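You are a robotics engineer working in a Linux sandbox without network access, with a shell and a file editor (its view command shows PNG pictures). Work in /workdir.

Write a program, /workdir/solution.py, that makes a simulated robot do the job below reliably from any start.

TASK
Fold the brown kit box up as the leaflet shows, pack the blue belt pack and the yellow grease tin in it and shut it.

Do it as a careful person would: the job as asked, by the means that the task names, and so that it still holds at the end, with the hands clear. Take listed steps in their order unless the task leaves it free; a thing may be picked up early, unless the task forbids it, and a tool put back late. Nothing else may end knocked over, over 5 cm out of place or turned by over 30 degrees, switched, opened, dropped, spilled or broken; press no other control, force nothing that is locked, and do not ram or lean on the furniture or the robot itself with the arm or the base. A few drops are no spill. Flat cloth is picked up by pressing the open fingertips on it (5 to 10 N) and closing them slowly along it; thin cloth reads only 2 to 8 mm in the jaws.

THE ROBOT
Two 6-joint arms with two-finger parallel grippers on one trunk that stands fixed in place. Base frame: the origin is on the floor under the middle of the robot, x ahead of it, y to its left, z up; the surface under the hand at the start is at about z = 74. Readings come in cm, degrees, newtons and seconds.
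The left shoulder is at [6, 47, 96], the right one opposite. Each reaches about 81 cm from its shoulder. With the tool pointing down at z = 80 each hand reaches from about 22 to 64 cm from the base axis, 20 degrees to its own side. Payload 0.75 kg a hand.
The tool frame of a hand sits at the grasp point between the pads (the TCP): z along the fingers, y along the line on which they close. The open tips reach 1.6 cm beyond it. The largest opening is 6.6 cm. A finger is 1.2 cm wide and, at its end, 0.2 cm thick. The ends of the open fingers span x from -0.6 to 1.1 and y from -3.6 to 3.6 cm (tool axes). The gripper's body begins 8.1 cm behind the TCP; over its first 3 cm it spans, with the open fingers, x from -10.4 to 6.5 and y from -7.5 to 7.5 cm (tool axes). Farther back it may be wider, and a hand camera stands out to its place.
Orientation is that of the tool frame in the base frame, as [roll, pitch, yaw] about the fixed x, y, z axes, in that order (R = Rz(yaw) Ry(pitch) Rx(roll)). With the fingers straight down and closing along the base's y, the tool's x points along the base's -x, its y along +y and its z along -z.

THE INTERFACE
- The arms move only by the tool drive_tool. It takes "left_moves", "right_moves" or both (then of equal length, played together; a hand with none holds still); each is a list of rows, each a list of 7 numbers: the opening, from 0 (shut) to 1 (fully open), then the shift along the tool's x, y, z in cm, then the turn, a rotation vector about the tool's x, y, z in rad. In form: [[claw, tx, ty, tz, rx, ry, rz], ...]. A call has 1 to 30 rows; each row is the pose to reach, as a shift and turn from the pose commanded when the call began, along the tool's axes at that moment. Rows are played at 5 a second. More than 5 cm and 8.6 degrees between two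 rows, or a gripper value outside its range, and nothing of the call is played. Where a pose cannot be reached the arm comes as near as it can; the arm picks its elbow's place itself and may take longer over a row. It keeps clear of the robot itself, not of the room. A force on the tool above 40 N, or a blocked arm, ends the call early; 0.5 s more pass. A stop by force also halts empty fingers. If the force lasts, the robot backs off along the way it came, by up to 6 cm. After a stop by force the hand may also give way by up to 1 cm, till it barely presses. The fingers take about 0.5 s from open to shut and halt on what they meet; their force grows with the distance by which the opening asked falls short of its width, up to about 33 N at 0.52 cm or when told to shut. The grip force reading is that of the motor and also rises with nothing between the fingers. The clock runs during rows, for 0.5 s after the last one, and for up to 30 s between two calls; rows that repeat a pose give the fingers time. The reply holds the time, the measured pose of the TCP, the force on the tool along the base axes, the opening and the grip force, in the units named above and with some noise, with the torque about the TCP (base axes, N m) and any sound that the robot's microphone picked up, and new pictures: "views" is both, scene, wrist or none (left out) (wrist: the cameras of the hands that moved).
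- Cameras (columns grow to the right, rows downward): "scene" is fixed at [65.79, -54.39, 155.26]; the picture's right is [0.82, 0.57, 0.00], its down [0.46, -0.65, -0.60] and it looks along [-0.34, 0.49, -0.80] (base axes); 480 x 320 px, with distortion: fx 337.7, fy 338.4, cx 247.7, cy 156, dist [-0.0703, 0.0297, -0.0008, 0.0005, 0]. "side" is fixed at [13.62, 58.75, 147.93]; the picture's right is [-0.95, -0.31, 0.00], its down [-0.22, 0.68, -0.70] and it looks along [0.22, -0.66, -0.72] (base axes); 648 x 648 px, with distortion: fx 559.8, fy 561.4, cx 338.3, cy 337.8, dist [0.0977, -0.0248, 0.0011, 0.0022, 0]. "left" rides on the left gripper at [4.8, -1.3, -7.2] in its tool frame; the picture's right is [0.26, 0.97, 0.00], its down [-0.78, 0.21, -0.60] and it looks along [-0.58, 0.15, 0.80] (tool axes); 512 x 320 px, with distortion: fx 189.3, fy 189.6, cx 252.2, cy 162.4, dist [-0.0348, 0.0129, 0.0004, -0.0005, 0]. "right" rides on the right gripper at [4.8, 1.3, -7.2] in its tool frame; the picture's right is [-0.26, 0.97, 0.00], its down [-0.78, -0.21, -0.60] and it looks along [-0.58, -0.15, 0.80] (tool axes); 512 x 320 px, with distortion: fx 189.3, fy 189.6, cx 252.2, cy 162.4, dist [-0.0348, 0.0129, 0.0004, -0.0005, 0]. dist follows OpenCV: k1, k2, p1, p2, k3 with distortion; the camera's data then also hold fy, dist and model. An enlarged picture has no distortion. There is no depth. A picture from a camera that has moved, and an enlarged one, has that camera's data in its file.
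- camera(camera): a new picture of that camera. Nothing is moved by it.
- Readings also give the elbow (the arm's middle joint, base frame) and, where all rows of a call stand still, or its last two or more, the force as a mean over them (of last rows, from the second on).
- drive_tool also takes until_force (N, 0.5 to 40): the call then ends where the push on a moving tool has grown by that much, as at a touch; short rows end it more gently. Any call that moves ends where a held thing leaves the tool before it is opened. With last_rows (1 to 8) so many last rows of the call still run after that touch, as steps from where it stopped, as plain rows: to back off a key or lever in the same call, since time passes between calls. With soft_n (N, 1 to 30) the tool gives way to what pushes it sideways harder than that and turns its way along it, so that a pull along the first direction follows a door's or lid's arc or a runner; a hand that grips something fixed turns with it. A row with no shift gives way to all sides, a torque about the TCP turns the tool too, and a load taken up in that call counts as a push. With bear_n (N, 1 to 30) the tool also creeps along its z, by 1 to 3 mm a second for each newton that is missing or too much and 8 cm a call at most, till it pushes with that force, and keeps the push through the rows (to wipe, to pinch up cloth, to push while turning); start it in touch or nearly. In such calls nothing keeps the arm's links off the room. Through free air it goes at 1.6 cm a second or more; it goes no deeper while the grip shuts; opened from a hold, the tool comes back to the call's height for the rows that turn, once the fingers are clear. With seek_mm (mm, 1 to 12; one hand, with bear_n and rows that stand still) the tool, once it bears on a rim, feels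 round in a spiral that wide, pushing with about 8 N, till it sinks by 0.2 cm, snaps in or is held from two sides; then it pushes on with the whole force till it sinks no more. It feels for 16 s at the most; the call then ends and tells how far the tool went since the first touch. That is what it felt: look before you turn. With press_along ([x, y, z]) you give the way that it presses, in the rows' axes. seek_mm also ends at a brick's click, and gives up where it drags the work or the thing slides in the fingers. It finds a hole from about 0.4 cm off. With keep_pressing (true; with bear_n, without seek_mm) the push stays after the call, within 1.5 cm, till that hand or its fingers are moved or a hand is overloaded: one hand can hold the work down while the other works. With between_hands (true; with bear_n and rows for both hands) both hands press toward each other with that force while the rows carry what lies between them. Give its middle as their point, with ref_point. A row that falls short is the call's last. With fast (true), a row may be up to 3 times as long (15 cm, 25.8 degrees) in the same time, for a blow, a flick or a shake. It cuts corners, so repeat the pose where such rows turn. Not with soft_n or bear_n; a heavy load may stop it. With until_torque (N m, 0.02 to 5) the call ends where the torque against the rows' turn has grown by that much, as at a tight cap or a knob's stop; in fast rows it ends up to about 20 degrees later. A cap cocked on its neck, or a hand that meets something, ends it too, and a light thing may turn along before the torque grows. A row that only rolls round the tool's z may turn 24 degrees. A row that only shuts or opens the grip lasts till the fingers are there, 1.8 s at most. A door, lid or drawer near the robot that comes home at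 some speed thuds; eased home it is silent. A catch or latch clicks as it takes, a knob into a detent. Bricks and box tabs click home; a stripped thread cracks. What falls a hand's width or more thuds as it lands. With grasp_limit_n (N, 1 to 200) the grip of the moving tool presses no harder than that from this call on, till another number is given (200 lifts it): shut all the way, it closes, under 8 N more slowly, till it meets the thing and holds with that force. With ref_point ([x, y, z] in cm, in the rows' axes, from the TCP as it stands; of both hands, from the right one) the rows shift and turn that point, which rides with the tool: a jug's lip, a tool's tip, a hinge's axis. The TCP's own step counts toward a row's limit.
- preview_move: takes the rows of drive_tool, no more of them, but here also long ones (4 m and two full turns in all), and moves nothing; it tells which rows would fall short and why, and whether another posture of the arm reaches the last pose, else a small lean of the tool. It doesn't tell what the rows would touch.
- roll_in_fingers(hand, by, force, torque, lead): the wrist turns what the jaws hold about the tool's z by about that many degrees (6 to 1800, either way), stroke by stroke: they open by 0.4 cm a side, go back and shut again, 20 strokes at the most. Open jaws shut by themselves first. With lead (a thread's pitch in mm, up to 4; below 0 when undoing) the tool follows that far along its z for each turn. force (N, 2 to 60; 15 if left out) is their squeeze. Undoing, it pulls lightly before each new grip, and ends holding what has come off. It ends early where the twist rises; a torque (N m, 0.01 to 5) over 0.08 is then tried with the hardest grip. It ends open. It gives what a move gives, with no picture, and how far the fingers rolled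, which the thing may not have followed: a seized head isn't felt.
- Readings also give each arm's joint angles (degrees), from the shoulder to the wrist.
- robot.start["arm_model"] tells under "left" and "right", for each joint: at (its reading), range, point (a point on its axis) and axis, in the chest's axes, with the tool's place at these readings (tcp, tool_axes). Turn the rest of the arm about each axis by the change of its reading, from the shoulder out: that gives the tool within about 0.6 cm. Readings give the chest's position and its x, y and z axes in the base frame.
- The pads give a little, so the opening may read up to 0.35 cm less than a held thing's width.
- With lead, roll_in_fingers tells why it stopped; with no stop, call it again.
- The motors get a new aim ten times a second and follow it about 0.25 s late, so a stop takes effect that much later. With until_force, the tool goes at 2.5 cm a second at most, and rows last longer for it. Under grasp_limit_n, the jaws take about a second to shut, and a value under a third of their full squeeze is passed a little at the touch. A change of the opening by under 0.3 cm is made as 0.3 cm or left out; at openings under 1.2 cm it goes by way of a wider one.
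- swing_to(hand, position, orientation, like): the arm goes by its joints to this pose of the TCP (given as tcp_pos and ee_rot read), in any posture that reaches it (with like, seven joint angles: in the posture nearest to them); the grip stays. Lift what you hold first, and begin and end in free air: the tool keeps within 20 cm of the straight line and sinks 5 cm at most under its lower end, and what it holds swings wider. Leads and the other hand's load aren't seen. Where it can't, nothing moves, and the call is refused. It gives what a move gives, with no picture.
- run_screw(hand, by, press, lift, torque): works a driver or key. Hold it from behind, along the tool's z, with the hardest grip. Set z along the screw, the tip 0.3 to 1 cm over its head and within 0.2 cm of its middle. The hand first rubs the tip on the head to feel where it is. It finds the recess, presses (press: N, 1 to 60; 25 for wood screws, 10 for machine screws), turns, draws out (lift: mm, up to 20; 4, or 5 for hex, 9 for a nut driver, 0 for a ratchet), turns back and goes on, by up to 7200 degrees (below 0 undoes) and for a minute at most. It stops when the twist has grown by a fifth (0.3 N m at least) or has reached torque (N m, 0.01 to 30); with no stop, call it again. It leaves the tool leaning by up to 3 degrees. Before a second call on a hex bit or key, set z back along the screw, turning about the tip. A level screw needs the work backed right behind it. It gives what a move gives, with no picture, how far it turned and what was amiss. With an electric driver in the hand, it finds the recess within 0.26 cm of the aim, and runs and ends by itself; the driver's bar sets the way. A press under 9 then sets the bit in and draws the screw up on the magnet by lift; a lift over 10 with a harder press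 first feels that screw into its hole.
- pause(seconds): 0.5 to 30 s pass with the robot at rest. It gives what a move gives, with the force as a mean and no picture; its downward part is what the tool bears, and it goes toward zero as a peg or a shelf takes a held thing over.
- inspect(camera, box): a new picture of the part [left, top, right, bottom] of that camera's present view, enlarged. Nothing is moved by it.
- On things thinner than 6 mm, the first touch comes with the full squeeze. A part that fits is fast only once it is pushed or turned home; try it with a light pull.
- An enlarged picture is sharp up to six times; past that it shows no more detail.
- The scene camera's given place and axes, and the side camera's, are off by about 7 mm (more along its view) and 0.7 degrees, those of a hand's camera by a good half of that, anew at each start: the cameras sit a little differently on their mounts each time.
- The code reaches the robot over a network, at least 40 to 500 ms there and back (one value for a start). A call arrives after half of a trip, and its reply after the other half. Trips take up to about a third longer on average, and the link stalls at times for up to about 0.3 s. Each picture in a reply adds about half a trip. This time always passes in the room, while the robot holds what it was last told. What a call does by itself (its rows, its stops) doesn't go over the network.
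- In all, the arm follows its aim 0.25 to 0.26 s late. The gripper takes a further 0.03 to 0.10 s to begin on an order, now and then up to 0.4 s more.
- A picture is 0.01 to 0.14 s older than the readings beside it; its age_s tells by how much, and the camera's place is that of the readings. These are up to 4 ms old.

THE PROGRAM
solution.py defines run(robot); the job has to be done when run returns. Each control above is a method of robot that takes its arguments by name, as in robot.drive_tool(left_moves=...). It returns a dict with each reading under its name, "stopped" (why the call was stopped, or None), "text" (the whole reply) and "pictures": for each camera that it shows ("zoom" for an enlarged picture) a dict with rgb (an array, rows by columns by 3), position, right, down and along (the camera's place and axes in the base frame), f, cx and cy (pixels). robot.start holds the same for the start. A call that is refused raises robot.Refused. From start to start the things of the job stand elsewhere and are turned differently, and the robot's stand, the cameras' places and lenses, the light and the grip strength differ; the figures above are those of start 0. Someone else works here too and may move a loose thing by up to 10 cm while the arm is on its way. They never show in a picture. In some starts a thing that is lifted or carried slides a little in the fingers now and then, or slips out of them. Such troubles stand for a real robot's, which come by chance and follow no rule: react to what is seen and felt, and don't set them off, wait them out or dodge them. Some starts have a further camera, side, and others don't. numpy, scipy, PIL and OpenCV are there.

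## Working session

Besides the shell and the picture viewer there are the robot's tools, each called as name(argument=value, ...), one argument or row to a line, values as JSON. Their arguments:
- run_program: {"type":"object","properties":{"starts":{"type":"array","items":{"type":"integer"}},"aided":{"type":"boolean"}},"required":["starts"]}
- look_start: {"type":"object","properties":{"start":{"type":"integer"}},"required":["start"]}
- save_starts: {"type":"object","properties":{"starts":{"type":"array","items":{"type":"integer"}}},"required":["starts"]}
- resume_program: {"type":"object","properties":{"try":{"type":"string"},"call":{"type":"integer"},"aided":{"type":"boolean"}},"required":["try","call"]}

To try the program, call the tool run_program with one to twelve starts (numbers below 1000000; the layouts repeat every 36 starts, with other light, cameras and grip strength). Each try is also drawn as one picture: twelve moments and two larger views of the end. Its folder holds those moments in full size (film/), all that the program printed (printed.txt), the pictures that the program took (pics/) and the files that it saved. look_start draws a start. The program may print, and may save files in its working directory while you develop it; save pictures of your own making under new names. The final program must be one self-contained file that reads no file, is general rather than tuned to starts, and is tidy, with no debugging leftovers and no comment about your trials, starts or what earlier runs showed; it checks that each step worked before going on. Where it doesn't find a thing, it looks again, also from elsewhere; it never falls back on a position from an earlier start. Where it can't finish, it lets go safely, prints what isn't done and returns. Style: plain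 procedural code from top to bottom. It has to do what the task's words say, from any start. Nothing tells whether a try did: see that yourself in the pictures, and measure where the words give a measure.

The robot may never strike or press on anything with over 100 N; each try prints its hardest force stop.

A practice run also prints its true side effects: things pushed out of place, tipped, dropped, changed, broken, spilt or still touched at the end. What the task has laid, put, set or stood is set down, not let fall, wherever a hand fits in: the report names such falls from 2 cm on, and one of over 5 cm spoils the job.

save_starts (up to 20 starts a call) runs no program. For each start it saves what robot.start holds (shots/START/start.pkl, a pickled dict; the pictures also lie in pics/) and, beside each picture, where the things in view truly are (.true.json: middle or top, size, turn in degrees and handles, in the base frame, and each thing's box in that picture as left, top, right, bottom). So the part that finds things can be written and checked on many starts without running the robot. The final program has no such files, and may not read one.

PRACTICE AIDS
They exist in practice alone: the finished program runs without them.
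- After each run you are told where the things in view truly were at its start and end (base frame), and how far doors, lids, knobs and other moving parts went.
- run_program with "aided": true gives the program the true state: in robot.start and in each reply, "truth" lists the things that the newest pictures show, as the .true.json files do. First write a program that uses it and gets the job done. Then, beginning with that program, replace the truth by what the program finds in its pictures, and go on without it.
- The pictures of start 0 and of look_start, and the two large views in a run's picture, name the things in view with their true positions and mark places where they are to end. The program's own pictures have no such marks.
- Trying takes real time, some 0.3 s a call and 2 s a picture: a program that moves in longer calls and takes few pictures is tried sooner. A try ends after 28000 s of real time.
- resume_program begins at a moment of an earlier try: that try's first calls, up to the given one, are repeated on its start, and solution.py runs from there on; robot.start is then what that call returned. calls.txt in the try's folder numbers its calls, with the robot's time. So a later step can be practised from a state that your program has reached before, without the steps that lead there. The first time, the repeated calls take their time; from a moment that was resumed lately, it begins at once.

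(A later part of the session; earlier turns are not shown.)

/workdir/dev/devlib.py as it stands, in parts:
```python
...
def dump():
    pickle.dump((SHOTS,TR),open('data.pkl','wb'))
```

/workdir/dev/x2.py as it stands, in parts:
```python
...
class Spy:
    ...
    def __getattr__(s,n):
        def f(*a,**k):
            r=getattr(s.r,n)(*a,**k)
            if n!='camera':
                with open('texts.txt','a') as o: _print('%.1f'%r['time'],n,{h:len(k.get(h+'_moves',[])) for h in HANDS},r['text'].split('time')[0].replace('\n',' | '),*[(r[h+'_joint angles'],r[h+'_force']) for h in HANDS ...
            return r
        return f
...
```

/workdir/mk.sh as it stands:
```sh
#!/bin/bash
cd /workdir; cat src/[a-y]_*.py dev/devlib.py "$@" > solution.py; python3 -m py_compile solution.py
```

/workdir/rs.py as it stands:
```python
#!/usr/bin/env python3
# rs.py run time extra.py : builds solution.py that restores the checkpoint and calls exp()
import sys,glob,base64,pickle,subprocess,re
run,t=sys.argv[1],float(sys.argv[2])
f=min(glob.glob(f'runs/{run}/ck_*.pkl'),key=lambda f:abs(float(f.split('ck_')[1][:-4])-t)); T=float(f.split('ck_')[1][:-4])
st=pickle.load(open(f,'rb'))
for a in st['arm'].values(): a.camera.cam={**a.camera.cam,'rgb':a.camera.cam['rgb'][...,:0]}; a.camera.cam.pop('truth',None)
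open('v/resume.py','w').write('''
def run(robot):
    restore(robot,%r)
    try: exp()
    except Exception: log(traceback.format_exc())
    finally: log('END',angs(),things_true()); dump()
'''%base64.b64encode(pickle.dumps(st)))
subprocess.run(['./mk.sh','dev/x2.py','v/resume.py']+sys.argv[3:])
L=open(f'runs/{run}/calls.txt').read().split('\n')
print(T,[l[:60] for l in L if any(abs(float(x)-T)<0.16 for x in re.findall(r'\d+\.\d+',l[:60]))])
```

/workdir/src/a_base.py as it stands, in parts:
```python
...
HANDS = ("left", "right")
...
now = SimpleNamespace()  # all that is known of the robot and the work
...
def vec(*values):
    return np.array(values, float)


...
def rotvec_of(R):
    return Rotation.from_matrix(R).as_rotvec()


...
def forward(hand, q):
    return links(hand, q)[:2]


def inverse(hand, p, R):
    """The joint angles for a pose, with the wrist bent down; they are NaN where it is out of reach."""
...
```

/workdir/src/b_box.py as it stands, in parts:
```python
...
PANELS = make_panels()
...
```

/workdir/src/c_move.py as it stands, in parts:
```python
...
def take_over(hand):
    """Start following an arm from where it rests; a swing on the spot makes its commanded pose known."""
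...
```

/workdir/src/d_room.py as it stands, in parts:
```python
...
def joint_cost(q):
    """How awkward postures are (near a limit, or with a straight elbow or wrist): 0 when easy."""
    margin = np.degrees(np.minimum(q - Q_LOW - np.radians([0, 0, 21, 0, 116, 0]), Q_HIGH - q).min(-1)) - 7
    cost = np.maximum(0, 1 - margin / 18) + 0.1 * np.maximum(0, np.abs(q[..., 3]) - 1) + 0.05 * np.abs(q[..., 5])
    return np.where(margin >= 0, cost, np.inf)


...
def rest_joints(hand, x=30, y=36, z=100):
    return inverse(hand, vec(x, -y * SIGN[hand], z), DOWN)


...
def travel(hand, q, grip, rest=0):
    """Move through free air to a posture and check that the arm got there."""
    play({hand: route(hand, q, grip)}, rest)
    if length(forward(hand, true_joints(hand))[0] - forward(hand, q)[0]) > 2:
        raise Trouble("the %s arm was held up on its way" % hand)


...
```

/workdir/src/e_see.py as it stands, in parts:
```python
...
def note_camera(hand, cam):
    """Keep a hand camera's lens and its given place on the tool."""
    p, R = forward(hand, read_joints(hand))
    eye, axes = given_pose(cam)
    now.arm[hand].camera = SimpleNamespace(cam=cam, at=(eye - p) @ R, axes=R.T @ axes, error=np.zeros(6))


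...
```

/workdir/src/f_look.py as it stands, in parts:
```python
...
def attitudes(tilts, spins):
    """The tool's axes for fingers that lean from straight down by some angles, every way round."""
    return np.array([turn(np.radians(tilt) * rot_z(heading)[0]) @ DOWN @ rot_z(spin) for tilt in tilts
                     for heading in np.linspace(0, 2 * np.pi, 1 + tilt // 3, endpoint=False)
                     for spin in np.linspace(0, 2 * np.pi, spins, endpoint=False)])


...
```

View /workdir/start0/pics/000_side.png

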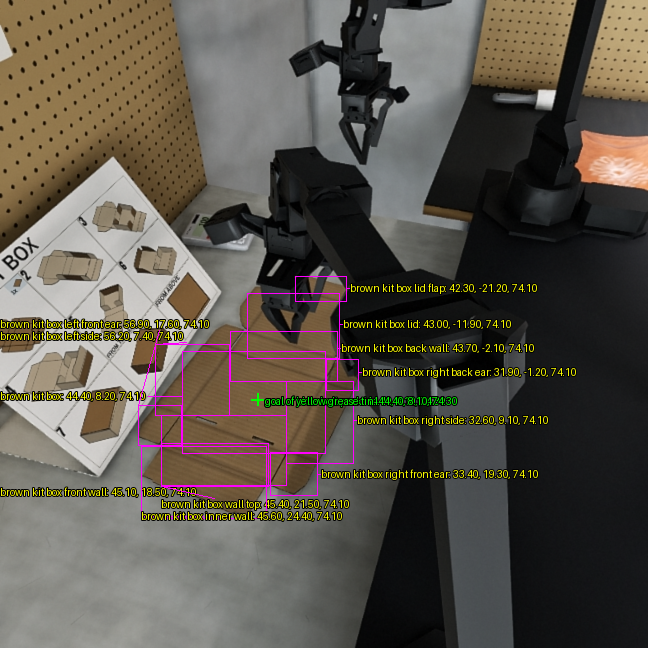

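```bash
cd /workdir; cat src/e_see.py; ls runs | tail -12; ls runs/049*; cat dev/y1.py dev/y2.py
```

```text
# ---------------------------------------------------------------- pictures

def project(cam, points):
    """Pixels of points that are given in the camera's axes."""
    z = np.maximum(points[..., 2], 0.01)
    x, y = points[..., 0] / z, points[..., 1] / z
    k1, k2, p1, p2, k3 = cam["dist"]
    r2 = np.minimum(x * x + y * y, 3)
    k = 1 + r2 * (k1 + r2 * (k2 + r2 * k3))
    return np.stack([cam["f"] * (x * k + 2 * p1 * x * y + p2 * (r2 + 2 * x * x)) + cam["cx"],
                     cam["fy"] * (y * k + p1 * (r2 + 2 * y * y) + 2 * p2 * x * y) + cam["cy"]], -1)


def sample(image, pixels, order=1):
    return map_coordinates(image, [pixels[..., 1], pixels[..., 0]], order=order)


def given_pose(cam):
    return vec(*cam["position"]), np.column_stack([cam["right"], cam["down"], cam["along"]])


def note_camera(hand, cam):
    """Keep a hand camera's lens and its given place on the tool."""
    p, R = forward(hand, read_joints(hand))
    eye, axes = given_pose(cam)
    now.arm[hand].camera = SimpleNamespace(cam=cam, at=(eye - p) @ R, axes=R.T @ axes, error=np.zeros(6))


def camera_pose(hand, q, error=None):
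    camera = now.arm[hand].camera
    error = camera.error if error is None else error
    p, R = forward(hand, q)
    return p + R @ (camera.at + camera.axes @ error[:3]), R @ (camera.axes @ turn(error[3:]))


def past_fingers(hand, width):
    """Which pixels of a hand's camera look past its own fingers."""
    camera = now.arm[hand].camera
    clear = np.zeros(camera.cam["rgb"].shape[:2], np.uint8)
    clear[2:-2, 2:-2] = 1
    finger = np.vstack([grid((-0.9, 1.4), (-0.3, 0.6), (1.9,)), grid((-2.6, 2.6), (-0.3, 3.5), (-4.5,))])
    for side in (1, -1):
        pixels = project(camera.cam, ((finger + (0, width / 2, 0)) * (1, side, 1) - camera.at) @ camera.axes)
        cv2.fillConvexPoly(clear, cv2.convexHull(pixels.astype(np.int32)), 0)
    return clear


def develop(hand, cam):
    """A hand camera's picture in white balance, with how the arms stood when it was taken."""
    rgb = cv2.GaussianBlur(cam["rgb"].astype(np.float32), (0, 0), 0.7) + 8
    tint = np.log(rgb / rgb[..., 1:2])
    grey = (rgb[..., 1] > 55) & (np.abs(tint[..., 0] - tint[..., 2]) < 0.3)
    if grey.any():
        rgb /= np.exp(np.median(tint[grey], axis=0))
    camera, other = now.arm[hand].camera, now.arm[OTHER[hand]]
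    eye, axes = given_pose(cam)
    R = axes @ camera.axes.T
    return SimpleNamespace(hand=hand, cam=cam, q=inverse(hand, eye - R @ camera.at, R), rgb=rgb,
                           warmth=np.log(rgb[..., 0] / rgb[..., 2]), brown=rgb[..., 0] - rgb[..., 2],
                           clear=past_fingers(hand, jaws(hand)) * (rgb.max(-1) > 34),
                           beside=balls(OTHER[hand], other.q, other.grip))


def shoot(hand):
    return develop(hand, now.robot.camera(camera=hand)["pictures"][hand])


def viewpoint(shot):
    return camera_pose(shot.hand, shot.q + now.arm[shot.hand].offset)


def pixels_of(shot, points):
    eye, axes = viewpoint(shot)
    return project(shot.cam, (points - eye) @ axes)


def in_sight(eye, points, beside):
    """Which points are hidden neither by the other arm, nor by the robot's plate, nor by the leaflet."""
    rays = points - eye
    along = np.maximum(unit(rays) @ (beside - eye).T, 0)
    free = (length(beside - eye) ** 2 - along ** 2 > (RADII + 1) ** 2).all(-1)
    free &= (eye[0] + rays[..., 0] * (PLATE[1] - eye[2]) / rays[..., 2] > PLATE[0]) | (points[..., 2] > PLATE[1])
    return free & np.all([leaflet_gap(eye + k * rays) > 0 for k in (0.7, 0.85, 1)], 0)


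def cardness(shot, pixels):
    """From -1 where a picture is grey to 1 where it has the colour of card; 0 where it doesn't tell."""
    return sample(np.clip((shot.warmth - 0.22) / 0.12, -1, 1) * shot.clear, pixels)


# ---------------------------------------------------------------- seeing the box

REACH = 45  # outlines are drawn this far from the box's middle


def make_rim():
    """Points along the panels' edges: their panel, and their place on both faces, twice a little apart."""
    names, points = [], []
    for name, panel in PANELS.items():
        for a, b in zip(panel.outline, np.roll(panel.outline, -1, 0)):
            for t in np.arange(0.35, length(b - a) - 0.25, 0.5):
                p, ahead = a + unit(b - a) * t, a + unit(b - a) * (t + 0.05)
                if not (p[1] < -18.8 and 3.1 < abs(p[0]) < 7.1):  # the tabs stand out here
                    names.append(list(PANELS).index(name))
                    points.append([(*spot, z) for z in (0, CARD) for spot in (p, ahead)])
    return np.array(names), np.array(points)


RIM_PANEL, RIM = make_rim()


def folded(panels, points, angles):
    turns, shifts = (np.array(column)[panels] for column in zip(*placements(angles).values()))
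    return points @ np.swapaxes(turns, 1, 2) + shifts[:, None]


def shadow(eye, points):
    """The places on the table that lie behind points, seen from an eye; all in the box frame."""
    return eye[:2] + (points[..., :2] - eye[:2]) * eye[2] / np.maximum(eye[2] - points[..., 2:], 3)


def silhouette(eye, angles, cell):
    """A map of the table in the box frame, with 1 where the card hides it from an eye."""
    mask = np.zeros((int(2 * REACH / cell) + 1,) * 2, np.uint8)
    for name, (A, b) in placements(angles).items():
        corners = np.array([(*spot, z) for spot in PANELS[name].outline for z in (0, CARD)]) @ A.T + b
        cv2.fillConvexPoly(mask, cv2.convexHull((16 * (shadow(eye, corners) + REACH) / cell).astype(np.int32)), 1, 8, 4)
    return mask


def outline(eye, angles):
    """The rim points that an eye sees against the table: panel, place when flat, place now, and the way out."""
    placed = folded(RIM_PANEL, RIM, angles)
    spots, mask = shadow(eye, placed), silhouette(eye, angles, 0.1)
    across = unit((spots[:, 1] - spots[:, 0]) @ vec(0, 1, -1, 0).reshape(2, 2) + 1e-9)
    found = []
    for out in (across, -across):
        face = 2 * (np.sum((spots[:, 2] - spots[:, 0]) * out, -1) > 0)
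        each = np.arange(len(face))
        covered = [sample(mask, (spots[each, face] + d * out + REACH) / 0.1, 0) for d in (-0.7, -0.2, 0.2, 0.6, 1.1)]
        keep = (np.transpose(covered) == (1, 1, 0, 0, 0)).all(-1)
        found.append([column[keep] for column in (RIM_PANEL, RIM[each, face], placed[each, face], out)])
    return [np.concatenate(column) for column in zip(*found)]


def ground(shot, pose, cell, reach=REACH):
    """What a picture says of card on the table round a pose, as a map."""
    R, t = box_axes(pose)
    steps = np.arange(int(2 * reach / cell) + 1) * cell - reach
    points = grid(steps, steps, (0,))[:, (1, 0, 2)] @ R.T + t
    told = cardness(shot, pixels_of(shot, points)) * in_sight(viewpoint(shot)[0], points, shot.beside)
    return told.reshape(len(steps), -1).astype(np.float32)


def matches(shot, pose, turns, far):
    """How well the card's silhouette fits a picture for some turns, and shifts in cm up to far, from a pose."""
    told = ground(shot, (*pose[:2], 0), 1, REACH + far)
    scores = []
    for yaw in pose[2] + turns:
        R, t = box_axes((*pose[:2], yaw))
        mask = silhouette((viewpoint(shot)[0] - t) @ R, now.angles, 0.25).astype(np.float32)
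        mask = cv2.warpAffine(mask, cv2.getRotationMatrix2D((4 * REACH,) * 2, -np.degrees(yaw), 1), mask.shape)
        mask = cv2.blur(2 * mask - cv2.dilate(mask, np.ones((21, 21))), (4, 4))[::4, ::4]
        scores.append(cv2.matchTemplate(told, np.ascontiguousarray(mask), cv2.TM_CCORR))
    return np.array(scores)


def best_match(scores, pose, turns):
    k, row, column = np.unravel_index(scores.argmax(), scores.shape)
    far = scores.shape[1] // 2
    return pose + (column - far, row - far, turns[k])


def search(shot, pose, far):
    turns = np.radians(np.arange(-4, 5) * far / 3)
    return best_match(matches(shot, pose, turns, far), pose, turns)


def guess_angle(shot, name, expected):
    """The angle of a crease at which the silhouette fits a picture best (in doubt, the one that is expected),
    and by how many square cm it fits better than at quite another angle."""
    told, eye = ground(shot, now.box, 0.3), in_box(viewpoint(shot)[0])
    angles = np.arange(-44.0 if kind(name) == "ear" else 0.0, 112, 4)
    scores = 0.3 ** 2 * vec(*(np.sum(told * silhouette(eye, {**now.angles, name: angle}, 0.3)) for angle in angles))
    best = np.argmax(scores - 0.04 * np.abs(angles - expected))
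    rivals = (np.abs(angles - angles[best]) > 25) & (angles <= max(expected, 50))
    return angles[best], scores[best] - scores[rivals].max(initial=-np.inf)


def find_edges(shot, pixels, normals, reach):
    """The nearest fall from brown to grey across each of some places in a picture, and whether there is one."""
    steps = np.arange(-reach - 1, reach + 1.01, 0.5)
    lines = pixels[:, None] + normals[:, None] * steps[:, None]
    profile = sample(shot.brown, lines)
    fall = profile[:, :-4] - profile[:, 4:]
    inside, outside = (cardness(shot, lines[:, 2:-2] + d * normals[:, None]) for d in (-2.5, 3))
    best = np.clip((fall * (inside > 0) * (outside < 0)).argmax(1), 1, fall.shape[1] - 2)
    before, peak, after = (fall[np.arange(len(best)), best + k] for k in (-1, 0, 1))
    fine = np.clip((before - after) / (2 * (before - 2 * peak + after) - 1e-6), -1, 1)
    edges = pixels + normals * (steps[best + 2] + fine / 2)[:, None]
    return edges, (peak > 5) & (cardness(shot, edges - 2.5 * normals) > 0) & (cardness(shot, edges + 3 * normals) < 0)


def fit_outline(shot, pose, doubt, loose=()):
    """Lay the card's outline on the edges in a picture, by a small motion of it and by bending loose creases."""
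    R, t = box_axes(pose)
    eye, axes = viewpoint(shot)
    doubt = np.r_[doubt, np.full(len(loose), 4.0)]

    def bent(x):
        return {**now.angles, **{name: now.angles[name] + change for name, change in zip(loose, x[6:])}}

    def pixels(x, points):
        return project(shot.cam, ((points @ turn(np.radians(x[3:6])).T + x[:3]) @ R.T + t - eye) @ axes)

    def misses(x):
        at = pixels(x, folded(panels[good], flat[good, None], bent(x))[:, 0])
        return np.r_[np.sum((at - edges[good]) * normals[good], -1), x / doubt]

    x = np.zeros(len(doubt))
    for reach in (12, 7, 4, 2.5):
        local_eye = ((eye - t) @ R - x[:3]) @ turn(np.radians(x[3:6]))
        panels, flat, points, out = outline(local_eye, bent(x))
        behind = shadow(local_eye, points)
        at, ahead = (pixels(x, np.c_[behind + d, np.zeros(len(out))]) for d in (0, out[:, ::-1] * (-0.05, 0.05)))
        normals = unit((ahead - at)[:, ::-1] * (1, -1) + 1e-9)
        normals *= np.sign(np.sum(normals * (pixels(x, np.c_[behind + 0.1 * out, np.zeros(len(out))]) - at), -1))[:, None]
        shown = sample(shot.clear, at + 4 * normals, 0) * sample(shot.clear, at - 3 * normals, 0) > 0
        shown &= in_sight(eye, points @ R.T + t, shot.beside)
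        edges, good = find_edges(shot, at, normals, reach)
        good &= shown
        fit = least_squares(misses, x, loss="cauchy", f_scale=max(0.5, reach / 4), x_scale=doubt, xtol=1e-3, ftol=1e-4)
        x = fit.x
    close = np.abs(fit.fun[:-len(x)]) < 1.2
    return SimpleNamespace(shot=shot, axes=R @ turn(np.radians(x[3:6])), origin=t + R @ x[:3], angles=bent(x),
                           information=fit.jac.T @ fit.jac, count=close.sum(), share=close.sum() / (shown.sum() + 5),
                           panels=panels[good][close])


def pose_of(fit):
    """Where on the table a fitted outline lies."""
    yaw = np.arctan2(-fit.axes[0, 1], fit.axes[1, 1])
    return vec(*fit.origin[:2], now.box[2] + (yaw - now.box[2] + np.pi) % (2 * np.pi) - np.pi)


# ---------------------------------------------------------------- seeing the leaflet and the loose things

SIZES = {"belt pack": vec(10, 4.8, 2), "grease tin": vec(4.7, 4.7, 2)}


def find_leaflet(shots, doubt):
    """Find the leaflet by its print: three rows of three brown drawings with white between them."""
    def slope(yaw):
        return rot_z(yaw) @ turn((np.radians(63), 0, 0))

    drawings = (grid((-13.3, 0, 13.3), (4.7, 13.9, 22.8), (0,))[:, None] + grid((-1.3, 1.3), (-1, 1), (0,)))
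    white = np.vstack([grid((-19.7, -6.7, 6.7, 19.7), np.linspace(1.5, 26, 7), (0,)),
                       grid((-16, -11, -3, 3, 11, 16), (9.3, 18.4), (0,))])
    spots = np.vstack([drawings.reshape(-1, 3), white])
    signs = np.where(np.arange(len(spots)) < 36, 1, -1)

    def scores(poses):
        points = np.c_[poses[:, :2], np.full(len(poses), TABLE)][:, None] + spots @ np.swapaxes(slope(poses[:, 2]), 1, 2)
        told = np.array([cardness(shot, pixels_of(shot, points)) for shot in shots])
        return (told.sum(0) / (np.abs(told).sum(0) + 0.5)) @ signs / len(spots)

    poses = grid(np.arange(36, 80, 2.0), np.arange(-30, 54, 2.0), np.radians(np.arange(-126, -20, 7)))
    for size in (1, 0.4, 0):
        merit = scores(poses)
        best = poses[np.argsort(-merit)[:8]]
        poses = (best[:, None] + size * grid(*[np.linspace(-1.4, 1.4, 5)] * 2, np.radians(np.linspace(-4, 4, 5))))
        poses = poses.reshape(-1, 3)
    x, y, yaw = best.mean(0)
    return SimpleNamespace(foot=vec(x, y, TABLE), axes=slope(yaw), doubt=doubt)


def spot_thing(shot, name):
    """The pose of the belt pack or the grease tin where a picture shows all of it, else None."""
    red, green, blue = np.moveaxis(shot.rgb, -1, 0)
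    tinted = (blue > 1.45 * red) & (blue > 1.2 * green) if name == "belt pack" else (green > 2.2 * blue) & (red > green)
    mask = cv2.morphologyEx((tinted * shot.clear).astype(np.uint8), cv2.MORPH_CLOSE, np.ones((3, 3)))
    (eye, axes), cam, size = viewpoint(shot), shot.cam, SIZES[name]
    lens = vec(cam["f"], 0, cam["cx"], 0, cam["fy"], cam["cy"], 0, 0, 1).reshape(3, 3)
    fingers = 1 - past_fingers(shot.hand, OPENING)
    for contour in sorted(cv2.findContours(mask, cv2.RETR_EXTERNAL, cv2.CHAIN_APPROX_NONE)[0], key=len)[:-6:-1]:
        hull = cv2.convexHull(contour)[:, 0]
        rays = np.c_[cv2.undistortPoints(hull[:, None].astype(float), lens, vec(*cam["dist"]))[:, 0], np.ones(len(hull))]
        rays = rays @ axes.T
        if len(contour) < 30 or rays[:, 2].max() > -0.3 or sample(cv2.dilate(fingers, np.ones((5, 5))), hull, 0).any():
            continue
        points = eye + rays * (TABLE + size[2] / 2 - eye[2]) / rays[:, 2:]
        centre, sides, angle = cv2.minAreaRect(points[:, :2].astype(np.float32))
        excess = np.sort(sides)[::-1] - size[:2]
        if excess.min() > -0.9 and excess.max() < 2.2 and in_sight(eye, points, shot.beside).all():
            return SimpleNamespace(name=name, size=size, pose=vec(*centre, np.radians(angle + 90 * (sides[0] < sides[1]))),
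                                   slant=length(eye[:2] - centre) / (eye[2] - TABLE))
    return None


def find_table_edge(shots):
    """The table's near edge, as a straight step in brightness that all pictures put in the same place,
    and along its axes the part of the table that is known from what lies on it."""
    R, t = box_axes()
    lying = np.vstack([card_points() @ R.T + t] + [vec(*thing.pose[:2], TABLE) for thing in now.things])
    best = -np.inf, None
    for heading in np.arctan2(*now.leaflet.axes[1::-1, 1]) + np.radians(np.arange(-18, 19, 1.5)):
        axes = rot_z(heading)
        nearest = (lying @ axes[:, 0]).min()
        inward = np.arange(nearest - 24, nearest + 2, 0.3)
        points = (grid(inward, t @ axes[:, 1] + np.arange(-45, 25, 2.0), (TABLE,)) @ axes.T).reshape(len(inward), -1, 3)
        total, count = 0, 0
        for shot in shots:
            pixels = pixels_of(shot, points)
            grey = (cardness(shot, pixels) < -0.5) & in_sight(viewpoint(shot)[0], points, shot.beside)
            light = np.log(sample(shot.rgb[..., 1], pixels) + 1)
            both = grey[:-4] & grey[4:]
            total, count = total + both * np.clip(light[4:] - light[:-4], -0.2, 0.2), count + both
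        step = np.abs(total / (count + 1)).sum(1) / ((count > 0).sum(1) + 8)
        if step.max() > best[0]:
            best = step.max(), axes, inward[step.argmax() + 2]
    _, axes, distance = best
    return SimpleNamespace(axes=axes, distance=distance, low=(lying @ axes).min(0), high=(lying @ axes).max(0))

045_start18
045_start2
045_start25
045_start33
046_start25
046_start3
047_start25
047_start3
048_start25
048_start3
048_start32
049_start32
calls.txt
ck_164.9.pkl
data.pkl
film
film.png
log.txt
pics
printed.txt
solution.py
texts.txt
verbose('raise_panel','FW WT IW',lambda p:p.job.name=='top'); verbose('lock_front','LS RS FW WT IW')
def _stop(r,plan): raise Trouble('stop here')
_fold=fold
def fold(names,later=()):
    if names==['front']:
        plan=next_plan(names); take_hold(plan) and lock_front(plan); raise Trouble('end')
    _fold(names,later)
def exp():
    plan=next_plan([('side',-1)],EARS+['top','front']); take_hold(plan) and raise_panel(plan)
```

```bash
cd /workdir; python3 - <<'E'
import re
s=open('dev/x2.py').read()
s=s.replace("r['text'].split('time')[0].replace('\\n',' | ')","' | '.join(l for l in r['text'].split('\\n') if not re.match(r'(time|left_|right_|chest|truth)',l))")
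open('dev/x2.py','w').write(s)
E
grep -n "re.match" dev/x2.py; cat runs/049_start32/log.txt | cut -c1-220; cut -c1-260 runs/049_start32/texts.txt | head -40; tail -30 runs/049_start32/calls.txt | cut -c1-200
```

```text
60:                with open('texts.txt','a') as o: _print('%.1f'%r['time'],n,{h:len(k.get(h+'_moves',[])) for h in HANDS},' | '.join(l for l in r['text'].split('\n') if not re.match(r'(time|left_|right_|chest|truth)',l)),*[(r[h+'_joint angles'],r[h+'_force']) for h in HANDS],file=o)
  165 SLIDE [34.93  1.39 15.73] -> [39.  4. 12.]
  207 drag [39.  4. 12.] got [38.91  4.28 12.08] ([38.6, 4.5], 13.0, 0) [array([ 6. , 22.5]), array([ -6. , -10.3])]
  207 PLAN s- right 1.7 [-15.3    0.     0.48] [ 0.12  0.21 -0.97] 1 hold [6.   2.   0.48] [-0.14 -0.48 -0.87] cpu 16
  238   prise 53
  249 Traceback (most recent call last):
  File "solution.py", line 1964, in run
    try: exp()
         ~~~^^
  File "solution.py", line 1968, in exp
    plan=next_plan([('side',-1)],EARS+['top','front']); take_hold(plan) and raise_panel(plan)
                                                                            ~~~~~~~~~~~^^^^^^
  File "solution.py", line 1886, in g
    r=f(*a,**k)
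  File "solution.py", line 1457, in raise_panel
    look_at_box(name, *(ear for ear in EARS if PANELS[ear].parent == name))  # creasing a side bends its ears back
    ~~~~~~~~~~~^^^^^^^^^^^^^^^^^^^^^^^^^^^^^^^^^^^^^^^^^^^^^^^^^^^^^^^^^^^^
  File "solution.py", line 964, in look_at_box
    if any(read_box(shot, names, margin) for shot in pictures_from(views, count)):
       ~~~^^^^^^^^^^^^^^^^^^^^^^^^^^^^^^^^^^^^^^^^^^^^^^^^^^^^^^^^^^^^^^^^^^^^^^^
  File "solution.py", line 964, in <genexpr>
    if any(read_box(shot, names, margin) for shot in pictures_from(views, count)):
                                                     ~~~~~~~~~~~~~^^^^^^^^^^^^^^
  File "solution.py", line 924, in pictures_from
    travel(hand, q[best[0]], 1, rest=3)
    ~~~~~~^^^^^^^^^^^^^^^^^^^^^^^^^^^^^
  File "solution.py", line 503, in travel
    raise Trouble("the %s arm was held up on its way" % hand)
<run_path>.Trouble: the right arm was held up on its way

  249 END LS=25 RS=79 RF=-6 RB=-6 [([35.4, -36.8, 75.0], 112.0, 0), ([40.2, -22.2, 75.0], 121.0, 0)]
181.3 drive_tool {'left': 0, 'right': 7}  ([25.8, 27.5, 0.0, 83.8, 5.8, 98.1, -45.1], [3.2, -2.6, -2.4]) ([49.4, 38.4, 0.0, 105.7, 75.6, 33.0, 11.7], [3.7, 4.0, -5.5])
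184.9 drive_tool {'left': 12, 'right': 0}  ([23.6, -17.5, 0.0, 119.9, 1.5, 79.0, 25.1], [2.9, -1.9, 1.0]) ([49.4, 38.4, 0.0, 105.8, 75.6, 33.1, 11.7], [3.2, 4.2, -5.3])
188.6 drive_tool {'left': 0, 'right': 15}  ([23.5, -17.6, 0.0, 120.0, 1.5, 79.0, 25.4], [1.8, -0.3, 1.3]) ([25.9, -16.9, 0.0, 119.7, -1.7, 74.5, 23.1], [4.6, 2.6, 1.2])
190.8 drive_tool {'left': 8, 'right': 0}  ([36.7, 23.6, 0.0, 118.0, 1.5, 40.2, 9.3], [-3.7, 3.1, 1.5]) ([25.9, -17.0, 0.0, 119.8, -1.9, 74.5, 23.1], [2.6, 2.7, 1.4])
192.3 drive_tool {'left': 4, 'right': 0}  ([36.7, 26.3, 0.0, 118.0, 1.5, 37.7, 9.3], [-0.9, 1.8, 3.9]) ([25.9, -17.0, 0.0, 119.9, -1.9, 74.5, 23.1], [2.8, 2.6, 1.3])
195.4 drive_tool {'left': 0, 'right': 12}  ([36.7, 26.3, 0.0, 118.0, 1.5, 37.7, 9.2], [-1.0, 1.8, 5.3]) ([56.2, 35.9, 0.0, 95.1, -1.9, 47.2, -7.7], [-3.3, -5.4, 1.3])
196.8 drive_tool {'left': 0, 'right': 4}  ([36.7, 26.3, 0.0, 118.0, 1.5, 37.7, 9.2], [-2.0, 2.9, 4.3]) ([56.1, 38.0, 0.0, 94.9, -1.9, 45.3, -7.7], [-3.6, -6.7, 7.6])
200.3 drive_tool {'left': 14, 'right': 14}  ([28.6, 30.3, 0.0, 109.8, 1.6, 42.0, -2.8], [-5.5, -0.4, 10.9]) ([55.0, 44.3, 0.0, 81.9, -1.9, 51.6, -4.5], [-8.6, -8.7, 15.4])
202.2 drive_tool {'left': 6, 'right': 0}  ([28.5, 28.1, 0.0, 109.4, 1.3, 44.5, -3.0], [-0.5, 0.9, -3.0]) ([55.0, 44.4, 0.0, 81.9, -1.9, 51.6, -4.5], [-7.1, -8.4, 14.2])
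204.0 drive_tool {'left': 0, 'right': 6}  ([28.5, 28.0, 0.0, 109.3, 1.3, 44.7, -3.0], [0.6, -0.8, -3.5]) ([55.1, 42.8, 0.0, 81.5, -1.9, 53.7, -4.4], [-0.5, 0.7, -4.3])
207.3 drive_tool {'left': 0, 'right': 11}  ([28.5, 28.0, 0.0, 109.2, 1.3, 44.7, -3.0], [-0.7, 1.3, -3.5]) ([63.6, 28.0, 0.0, 80.9, -14.7, 75.6, -43.8], [0.8, 0.1, -3.0])
211.9 drive_tool {'left': 0, 'right': 16}  ([28.5, 27.9, 0.0, 109.2, 1.3, 44.7, -3.0], [0.7, -0.4, -3.4]) ([25.9, -16.4, 0.0, 119.2, -1.8, 74.6, 23.1], [3.8, 2.3, 1.2])
214.6 drive_tool {'left': 10, 'right': 0}  ([34.6, 43.8, 0.0, 85.2, 41.2, 43.8, 20.5], [-4.1, 3.8, 2.1]) ([25.9, -16.7, 0.0, 119.7, -1.6, 74.5, 23.2], [3.3, 2.0, 1.9])
216.0 drive_tool {'left': 4, 'right': 0}  ([34.6, 45.9, 0.0, 84.5, 42.3, 42.7, 19.2], [-5.9, 4.3, 3.4]) ([25.9, -16.7, 0.0, 119.7, -1.6, 74.5, 23.2], [3.4, 1.8, 0.9])
217.7 drive_tool {'left': 5, 'right': 0}  ([34.6, 46.0, 0.0, 84.5, 42.5, 42.5, 18.9], [-2.1, 2.5, 19.3]) ([25.8, -16.8, 0.0, 119.7, -1.6, 74.5, 23.2], [3.1, 2.7, 0.8])
222.3 drive_tool {'left': 0, 'right': 19}  ([34.7, 46.0, 0.0, 84.5, 42.5, 42.4, 18.9], [-2.1, 3.9, 19.8]) ([64.0, 28.8, 0.0, 80.0, -14.6, 75.9, -43.8], [-3.3, -4.8, 0.6])
224.7 drive_tool {'left': 0, 'right': 7}  ([34.7, 46.0, 0.0, 84.5, 42.5, 42.3, 18.9], [-1.9, 3.3, 18.9]) ([67.4, 40.7, 0.0, 86.4, 0.6, 36.9, -39.6], [0.6, 2.5, 2.3])
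226.8 drive_tool {'left': 0, 'right': 7}  ([34.7, 46.0, 0.0, 84.5, 42.5, 42.2, 18.9], [-2.5, 1.8, 18.1]) ([66.5, 43.5, 0.0, 84.7, 1.0, 36.4, -41.0], [-9.1, -11.1, 4.1])
228.4 drive_tool {'left': 5, 'right': 5}  ([34.5, 46.1, 0.0, 84.2, 42.6, 42.7, 18.8], [2.4, 5.0, 20.3]) ([66.4, 42.3, 0.0, 85.0, 0.8, 37.0, -40.8], [-9.2, -3.4, -5.6])
229.6 drive_tool {'left': 3, 'right': 3}  ([34.5, 46.1, 0.0, 84.2, 42.6, 42.6, 18.8], [4.8, 4.0, 19.7]) ([66.1, 41.5, 0.0, 84.5, 0.9, 38.3, -41.3], [-10.8, -3.8, -4.6])
230.9 drive_tool {'left': 3, 'right': 3}  ([34.5, 46.1, 0.0, 84.2, 42.7, 42.5, 18.8], [4.6, 2.7, 17.6]) ([65.7, 41.1, 0.0, 83.2, 1.2, 40.4, -41.9], [-10.6, -4.6, -2.6])
232.2 drive_tool {'left': 3, 'right': 3}  ([34.5, 46.1, 0.0, 84.2, 42.7, 42.5, 18.8], [2.3, 5.1, 19.3]) ([65.3, 40.9, 0.0, 82.3, 1.5, 41.5, -42.5], [-11.6, -7.8, -0.8])
233.5 drive_tool {'left': 3, 'right': 3}  ([34.5, 46.1, 0.0, 84.2, 42.7, 42.5, 18.8], [1.7, 3.6, 18.7]) ([64.7, 40.8, 0.0, 80.7, 1.4, 43.2, -42.4], [-11.3, -9.6, 3.9])
234.8 drive_tool {'left': 3, 'right': 3}  ([34.5, 46.1, 0.0, 84.3, 42.7, 42.3, 18.8], [4.2, 2.4, 18.4]) ([64.5, 40.9, 0.0, 80.2, 1.6, 43.6, -43.3], [-12.0, -11.4, 4.9])
236.0 drive_tool {'left': 3, 'right': 3}  ([34.5, 46.1, 0.0, 84.3, 42.7, 42.3, 18.8], [2.4, 3.3, 18.5]) ([64.4, 40.9, 0.0, 80.0, 1.7, 43.7, -43.4], [-9.0, -5.9, 5.6])
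237.9 drive_tool {'left': 6, 'right': 6}  ([34.5, 46.1, 0.0, 84.3, 42.8, 42.4, 18.7], [0.5, 0.6, 16.7]) ([67.5, 37.0, 0.0, 86.2, 0.0, 40.6, -38.9], [3.2, 7.3, -2.3])
240.1 drive_tool {'left': 0, 'right': 30}  ([34.5, 46.1, 0.0, 84.3, 42.9, 42.4, 18.7], [-0.2, 0.3, 16.7]) ([68.1, 40.3, 0.0, 88.1, -2.8, 34.2, -36.6], [0.4, -1.1, 1.5])
241.2 drive_tool {'left': 0, 'right': 2}  ([34.5, 46.1, 0.0, 84.3, 42.9, 42.4, 18.7], [1.2, 0.4, 16.7]) ([68.2, 40.4, 0.0, 88.7, -3.1, 33.6, -36.4], [1.1, 1.7, 2.1])
242.2 drive_tool {'left': 0, 'right': 2}  ([34.5, 46.1, 0.0, 84.3, 42.9, 42.4, 18.7], [-0.1, 0.4, 17.3]) ([68.2, 40.9, 0.0, 88.7, -3.2, 34.0, -36.3], [0.8, 0.1, 2.1])
243.3 drive_tool {'left': 0, 'right': 2}  ([34.5, 46.1, 0.0, 84.3, 42.9, 42.4, 18.7], [1.8, 1.0, 16.9]) ([67.8, 41.2, 0.0, 88.7, -2.7, 33.9, -36.7], [-0.2, 1.5, 2.7])
244.4 drive_tool {'left': 0, 'right': 2}  ([34.5, 46.1, 0.0, 84.3, 42.9, 42.4, 18.7], [1.2, 0.7, 15.6]) ([67.8, 41.3, 0.0, 88.9, -3.2, 33.8, -36.5], [0.5, 2.3, 6.6])
246.8 drive_tool {'left': 0, 'right': 9}  ([34.5, 46.1, 0.0, 84.3, 43.0, 42.4, 18.7], [0.5, 0.5, 17.1]) ([70.5, 33.2, 0.0, 89.1, -3.9, 40.1, -34.1], [3.0, 7.5, -2.0])
249.4 drive_tool {'left': 0, 'right': 8}  ([34.5, 46.1, 0.0, 84.3, 43.0, 42.4, 18.7], [0.8, 0.9, 17.6]) ([64.1, 27.2, 0.0, 83.5, 0.5, 81.4, -48.0], [0.0, -0.7, -3.8])
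82 195.4 s drive_tool
83 196.8 s drive_tool
84 200.3 s drive_tool
85 202.2 s drive_tool
86 204.0 s drive_tool
87 207.3 s drive_tool
88 207.4 s camera
89 211.9 s drive_tool
90 214.6 s drive_tool
91 216.0 s drive_tool
92 217.7 s drive_tool
93 222.3 s drive_tool
94 222.4 s camera
95 224.7 s drive_tool
96 226.8 s drive_tool
97 228.4 s drive_tool
98 229.6 s drive_tool
99 230.9 s drive_tool
100 232.2 s drive_tool
101 233.5 s drive_tool
102 234.8 s drive_tool
103 236.0 s drive_tool
104 237.9 s drive_tool
105 240.1 s drive_tool
106 241.2 s drive_tool
107 242.2 s drive_tool
108 243.3 s drive_tool
109 244.4 s drive_tool
110 246.8 s drive_tool
111 249.4 s drive_tool
```

```bash
cd /workdir; ./rs.py 048_start32 165 dev/y2.py
```

```text
164.7 ['75 164.7 s drive_tool']
```

resume_program(
  try="048_start32",
  call=76,
  aided=true,
)

```text
start 32: the program ran to its end; ended at 247 s after 33 calls; force stops 0; side effects: kit box is still touched; picture: runs/050_start32/film.png
truly, at the start (base frame, cm): brown kit box middle [34.8, 1.3, 74.1], turned 15.0 degrees; blue belt pack middle [35.4, -36.8, 75.0], turned 112.0 degrees; brown kit box inside top [34.8, 1.4, 74.3], turned 15.0 degrees; yellow grease tin middle [40.2, -22.2, 75.0], turned 121.0 degrees; brown kit box left side middle [23.4, -1.7, 74.1], turned to 0.0 degrees (shut 90.0, open 0.0); brown kit box left back ear middle [20.8, 8.2, 74.1], turned to 0.0 degrees (shut 90.0, open 0.0); brown kit box back wall middle [32.2, 11.3, 74.1], turned to -0.0 degrees (shut 90.0, open 0.0); brown kit box inner wall middle [39.0, -14.4, 74.1], turned to -0.0 degrees (shut 90.0, open 0.0); brown kit box left front ear middle [26.1, -11.7, 74.1], turned to -0.0 degrees (shut 90.0, open 0.0); brown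 kit box front wall middle [37.5, -8.7, 74.1], turned to -0.0 degrees (shut 90.0, open 0.0); brown kit box wall top middle [38.3, -11.6, 74.1], turned to -0.0 degrees (shut 90.0, open 0.0); brown kit box right side middle [46.3, 4.3, 74.1], turned to 0.0 degrees (shut 90.0, open 0.0); brown kit box left lid wing middle [19.3, 18.3, 74.1], turned to 0.0 degrees (shut 90.0, open 0.0); brown kit box lid middle [29.7, 20.7, 74.1], turned to 0.0 degrees (shut 90.0, open 0.0); brown kit box right back ear middle [43.6, 14.2, 74.1], turned to 0.0 degrees (shut 90.0, open 0.0); brown kit box right front ear middle [48.9, -5.6, 74.1], turned to -0.0 degrees (shut 90.0, open 0.0)
truly, at the end (base frame, cm): brown kit box middle [38.7, 4.4, 74.1], turned 13.0 degrees; blue belt pack middle [35.4, -36.8, 75.0], turned 112.0 degrees; brown kit box inside top [38.7, 4.6, 74.3], turned 13.0 degrees; yellow grease tin middle [40.2, -22.2, 75.0], turned 121.0 degrees; brown kit box right side middle [48.1, 6.6, 76.8], turned to 79.1 degrees (shut 90.0, open 0.0); brown kit box right back ear middle [46.1, 16.6, 76.7], turned to -5.5 degrees (shut 90.0, open 0.0); brown kit box back wall middle [36.4, 14.5, 74.2], turned to 0.2 degrees (shut 90.0, open 0.0); brown kit box right front ear middle [50.7, -3.3, 76.7], turned to -5.5 degrees (shut 90.0, open 0.0); brown kit box front wall middle [41.0, -5.6, 74.2], turned to 0.2 degrees (shut 90.0, open 0.0); brown kit box left front ear middle [29.7, -8.2, 75.2], turned to 0.2 degrees (shut 90.0, open 0.0); brown kit box wall top middle [41.7, -8.5, 74.2], turned to 0.7 degrees (shut 90.0, open 0.0); brown kit box right lid wing middle [44.6, 26.8, 74.2], turned to 0.2 degrees (shut 90.0, open 0.0); brown kit box lid middle [34.2, 24.0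, 74.2], turned to -0.2 degrees (shut 90.0, open 0.0); brown kit box left side middle [27.4, 1.8, 75.2], turned to 23.9 degrees (shut 90.0, open 0.0); brown kit box left back ear middle [25.1, 11.8, 75.2], turned to 0.1 degrees (shut 90.0, open 0.0); brown kit box inner wall middle [42.4, -11.4, 74.2], turned to -0.0 degrees (shut 90.0, open 0.0)
truly, parts that move: brown kit box left side turns from 90 (shut) to 0 (open) degrees: 0 at the start, 0 to 54.8 on the way, 23.9 at the end; brown kit box left back ear turns from 90 (shut) to 0 (open) degrees: 0 at the start, 0 to 0.1 on the way, 0.1 at the end; brown kit box back wall turns from 90 (shut) to 0 (open) degrees: -0 at the start, -0.3 to 0.2 on the way, 0.2 at the end; brown kit box inner wall turns from 90 (shut) to 0 (open) degrees: -0 at the start, -0 to -0 on the way, -0 at the end; brown kit box left front ear turns from 90 (shut) to 0 (open) degrees: -0 at the start, -0 to 0.2 on the way, 0.2 at the end; brown kit box front wall turns from 90 (shut) to 0 (open) degrees: -0 at the start, -0 to 0.2 on the way, 0.2 at the end; brown kit box wall top turns from 90 (shut) to 0 (open) degrees: -0 at the start, -0 to 0.8 on the way, 0.7 at the end; brown kit box right side turns from 90 (shut) to 0 (open) degrees: 0 at the start, 0 to 81.3 on the way, 79.1 at the end
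```

```bash
cd /workdir; cut -c1-420 runs/050_start32/texts.txt | tail -12
```

```text
230.1 drive_tool {'left': 3, 'right': 3} left joints allow a turn about the tool's z of: [190.0, -150.0] | right joints allow a turn about the tool's z of: [210.0, -130.0] ([34.5, 46.1, 0.0, 84.4, 42.9, 42.4, 18.5], [1.3, 4.2, 20.0]) ([66.2, 41.5, 0.0, 84.0, 1.0, 38.9, -41.3], [-10.8, -5.0, -4.4])
231.3 drive_tool {'left': 3, 'right': 3} left joints allow a turn about the tool's z of: [190.0, -150.0] | right joints allow a turn about the tool's z of: [210.0, -130.0] ([34.5, 46.1, 0.0, 84.4, 43.0, 42.4, 18.5], [3.1, 4.3, 18.9]) ([65.8, 41.2, 0.0, 82.8, 1.3, 40.7, -42.1], [-11.0, -4.6, -3.4])
232.8 drive_tool {'left': 3, 'right': 3} left joints allow a turn about the tool's z of: [190.0, -150.0] | right joints allow a turn about the tool's z of: [210.0, -130.0] ([34.5, 46.1, 0.0, 84.3, 43.0, 42.5, 18.5], [4.5, 4.1, 18.6]) ([65.2, 40.7, 0.0, 81.8, 1.5, 41.9, -42.3], [-11.3, -6.2, -1.0])
234.1 drive_tool {'left': 3, 'right': 3} left joints allow a turn about the tool's z of: [190.0, -150.0] | right joints allow a turn about the tool's z of: [220.0, -130.0] ([34.5, 46.1, 0.0, 84.3, 43.0, 42.5, 18.5], [2.3, 2.7, 17.8]) ([64.5, 41.0, 0.0, 79.7, 1.6, 44.0, -43.0], [-13.0, -12.4, 7.1])
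235.9 drive_tool {'left': 6, 'right': 6} left joints allow a turn about the tool's z of: [190.0, -150.0] | right joints allow a turn about the tool's z of: [210.0, -130.0] ([34.6, 46.1, 0.0, 84.2, 42.4, 42.5, 18.9], [-4.4, 4.8, 18.9]) ([67.5, 37.0, 0.0, 85.9, 0.3, 41.0, -39.1], [3.5, 7.1, -2.6])
238.0 drive_tool {'left': 0, 'right': 30} right hand out of reach, approached as far as the arm can: row 7 (row 7: the arm would meet the robot's body; short by 0.9 cm and 1.0 degrees) | right joints allow a turn about the tool's z of: [190.0, 0.0] ([34.6, 46.1, 0.0, 84.1, 42.3, 42.6, 18.9], [-3.9, 3.4, 17.5]) ([68.3, 40.3, 0.0, 87.7, -2.9, 34.8, -36.6], [1.4, 1.9, 2.2])
238.9 drive_tool {'left': 0, 'right': 2} right hand out of reach, approached as far as the arm can: row 1 (row 1: the arm would meet the robot's body; short by 0.5 cm and 1.0 degrees) | right joints allow a turn about the tool's z of: [190.0, 0.0] ([34.6, 46.1, 0.0, 84.1, 42.3, 42.6, 18.9], [-4.0, 4.1, 17.8]) ([68.3, 40.3, 0.0, 87.7, -2.9, 34.8, -36.6], [-0.2, 0.7, 1.9])
239.8 drive_tool {'left': 0, 'right': 2} right hand out of reach, approached as far as the arm can: row 1 (row 1: the arm would meet the robot's body; short by 0.5 cm and 1.0 degrees) | right joints allow a turn about the tool's z of: [190.0, 0.0] ([34.6, 46.1, 0.0, 84.1, 42.3, 42.6, 18.9], [-4.0, 4.4, 17.9]) ([68.3, 40.3, 0.0, 87.7, -2.9, 34.8, -36.6], [1.4, 0.4, 2.1])
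240.6 drive_tool {'left': 0, 'right': 2} right hand out of reach, approached as far as the arm can: row 1 (row 1: the arm would meet the robot's body; short by 0.6 cm and 1.0 degrees) | right joints allow a turn about the tool's z of: [190.0, 0.0] ([34.6, 46.2, 0.0, 84.1, 42.3, 42.6, 18.9], [-3.6, 4.5, 18.8]) ([68.3, 40.4, 0.0, 87.8, -2.9, 34.8, -36.6], [0.9, 0.4, 1.6])
241.5 drive_tool {'left': 0, 'right': 2} right hand out of reach, approached as far as the arm can: row 1 (row 1: the arm would meet the robot's body; short by 0.5 cm and 1.0 degrees) | right joints allow a turn about the tool's z of: [190.0, 0.0] ([34.6, 46.2, 0.0, 84.1, 42.3, 42.6, 18.9], [-3.7, 5.1, 18.4]) ([68.3, 40.4, 0.0, 87.8, -2.9, 34.8, -36.6], [1.4, 0.2, 1.9])
243.9 drive_tool {'left': 0, 'right': 9} right joints allow a turn about the tool's z of: [210.0, -140.0] ([34.6, 46.2, 0.0, 84.1, 42.3, 42.6, 18.9], [-2.9, 3.7, 18.5]) ([71.7, 32.1, 0.0, 87.9, -3.8, 41.0, -33.9], [3.1, 8.8, -2.1])
246.5 drive_tool {'left': 0, 'right': 8} right joints allow a turn about the tool's z of: [220.0, -120.0] ([34.6, 46.2, 0.0, 84.0, 42.3, 42.6, 18.9], [-3.1, 3.9, 19.3]) ([65.4, 25.8, 0.0, 82.6, 0.6, 82.0, -47.7], [0.6, 0.1, -3.5])
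```

```bash
cd /workdir; cat > dev/y3.py <<'E'
def run(robot):
    now.robot, now.reading = robot, robot.start
    now.arm = {hand: SimpleNamespace(offset=np.zeros(6), hold=None) for hand in HANDS}
    now.angles = dict.fromkeys(PANELS, 0.0)
    now.box, now.leaflet, now.things, now.packed, now.locked, now.clicks = vec(90,0,0), None, [], [], [], 0
    for hand in HANDS:
        note_camera(hand, robot.start["pictures"][hand]); take_over(hand)
    travel('left',rest_joints('left',34,50,108),1); travel('right',rest_joints('right',40,10,100),1)
    rng=np.random.default_rng(1); hand='right'; p0,R0=now.arm[hand].commanded; out=[]
    A=attitudes((0,10,20,30,45),24)
    while len(out)<700:
        R=A[rng.integers(len(A))]; p=vec(rng.uniform(12,34),rng.uniform(-45,25),rng.uniform(75.5,100) if rng.random()<0.4 else rng.uniform(75.5,83))
        q=inverse(hand,p,R)
        if not np.isfinite(joint_cost(q)) or abs(q[5])>2.3: continue
        via=inverse(hand,vec(38,p[1]*0.6,88),R)
        if np.isnan(via).any(): continue
        qs=np.vstack([np.linspace(now.arm[hand].q,via,4)[1:],np.linspace(via,q,4)[1:]])
        P,RR=forward(hand,qs)
        rows=[[1,*(R0.T@(a-p0)).tolist(),*rotvec_of(R0.T@b).tolist()] for a,b in zip(P,RR)]
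        try: t=robot.preview_move(right_moves=rows)['text']
        except robot.Refused as e: t='REFUSED '+str(e)
        out.append((qs,t))
    pickle.dump(out,open('probe.pkl','wb'))
E
./mk.sh dev/y3.py
```

```text
(no output)
```

run_program(
  starts=[32],
  aided=true,
)

```text
start 32: the program ran to its end; ended at 115 s after 704 calls; force stops 0; side effects: none; picture: runs/051_start32/film.png
truly, at the start (base frame, cm): brown kit box middle [34.8, 1.3, 74.1], turned 15.0 degrees; blue belt pack middle [35.4, -36.8, 75.0], turned 112.0 degrees; brown kit box inside top [34.8, 1.4, 74.3], turned 15.0 degrees; yellow grease tin middle [40.2, -22.2, 75.0], turned 121.0 degrees; brown kit box left side middle [23.4, -1.7, 74.1], turned to 0.0 degrees (shut 90.0, open 0.0); brown kit box left back ear middle [20.8, 8.2, 74.1], turned to 0.0 degrees (shut 90.0, open 0.0); brown kit box back wall middle [32.2, 11.3, 74.1], turned to -0.0 degrees (shut 90.0, open 0.0); brown kit box inner wall middle [39.0, -14.4, 74.1], turned to -0.0 degrees (shut 90.0, open 0.0); brown kit box left front ear middle [26.1, -11.7, 74.1], turned to -0.0 degrees (shut 90.0, open 0.0); brown kit box front wall middle [37.5, -8.7, 74.1], turned to -0.0 degrees (shut 90.0, open 0.0); brown kit box wall top middle [38.3, -11.6, 74.1], turned to -0.0 degrees (shut 90.0, open 0.0); brown kit box right side middle [46.3, 4.3, 74.1], turned to 0.0 degrees (shut 90.0, open 0.0); brown kit box left lid wing middle [19.3, 18.3, 74.1], turned to 0.0 degrees (shut 90.0, open 0.0); brown kit box lid middle [29.7, 20.7, 74.1], turned to 0.0 degrees (shut 90.0, open 0.0); brown kit box right back ear middle [43.6, 14.2, 74.1], turned to 0.0 degrees (shut 90.0, open 0.0);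 brown kit box right front ear middle [48.9, -5.6, 74.1], turned to -0.0 degrees (shut 90.0, open 0.0)
truly, at the end (base frame, cm): brown kit box middle [34.8, 1.3, 74.1], turned 15.0 degrees; blue belt pack middle [35.4, -36.8, 75.0], turned 112.0 degrees; brown kit box inside top [34.8, 1.4, 74.3], turned 15.0 degrees; yellow grease tin middle [40.2, -22.2, 75.0], turned 121.0 degrees; brown kit box wall top middle [38.3, -11.6, 74.1], turned to -0.0 degrees (shut 90.0, open 0.0); brown kit box front wall middle [37.5, -8.7, 74.1], turned to -0.0 degrees (shut 90.0, open 0.0); brown kit box inner wall middle [39.0, -14.4, 74.1], turned to -0.0 degrees (shut 90.0, open 0.0); brown kit box right front ear middle [48.9, -5.6, 74.1], turned to -0.0 degrees (shut 90.0, open 0.0); brown kit box left front ear middle [26.1, -11.7, 74.1], turned to -0.0 degrees (shut 90.0, open 0.0); brown kit box right side middle [46.3, 4.3, 74.1], turned to 0.0 degrees (shut 90.0, open 0.0); brown kit box left side middle [23.4, -1.7, 74.1], turned to 0.0 degrees (shut 90.0, open 0.0); leaflet middle [66.7, -2.1, 87.3], turned -96.0 degrees; brown kit box back wall middle [32.2, 11.3, 74.1], turned to -0.0 degrees (shut 90.0, open 0.0); brown kit box right back ear middle [43.6, 14.2, 74.1], turned to 0.0 degrees (shut 90.0, open 0.0); brown kit box left back ear middle [20.8, 8.2, 74.1], turned to 0.0 degrees (shut 90.0, open 0.0); brown kit box lid flap middle [27.3, 29.8, 74.1], turned to 0.0 degrees (shut 90.0, open 0.0)
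truly, parts that move: brown kit box left side turns from 90 (shut) to 0 (open) degrees: 0 at the start, 0 to 0 on the way, 0 at the end; brown kit box left back ear turns from 90 (shut) to 0 (open) degrees: 0 at the start, 0 to 0 on the way, 0 at the end; brown kit box back wall turns from 90 (shut) to 0 (open) degrees: -0 at the start, -0 to -0 on the way, -0 at the end; brown kit box inner wall turns from 90 (shut) to 0 (open) degrees: -0 at the start, -0 to -0 on the way, -0 at the end; brown kit box left front ear turns from 90 (shut) to 0 (open) degrees: -0 at the start, -0 to -0 on the way, -0 at the end; brown kit box front wall turns from 90 (shut) to 0 (open) degrees: -0 at the start, -0 to -0 on the way, -0 at the end; brown kit box wall top turns from 90 (shut) to 0 (open) degrees: -0 at the start, -0 to -0 on the way, -0 at the end; brown kit box right side turns from 90 (shut) to 0 (open) degrees: 0 at the start, 0 to 0 on the way, 0 at the end
```

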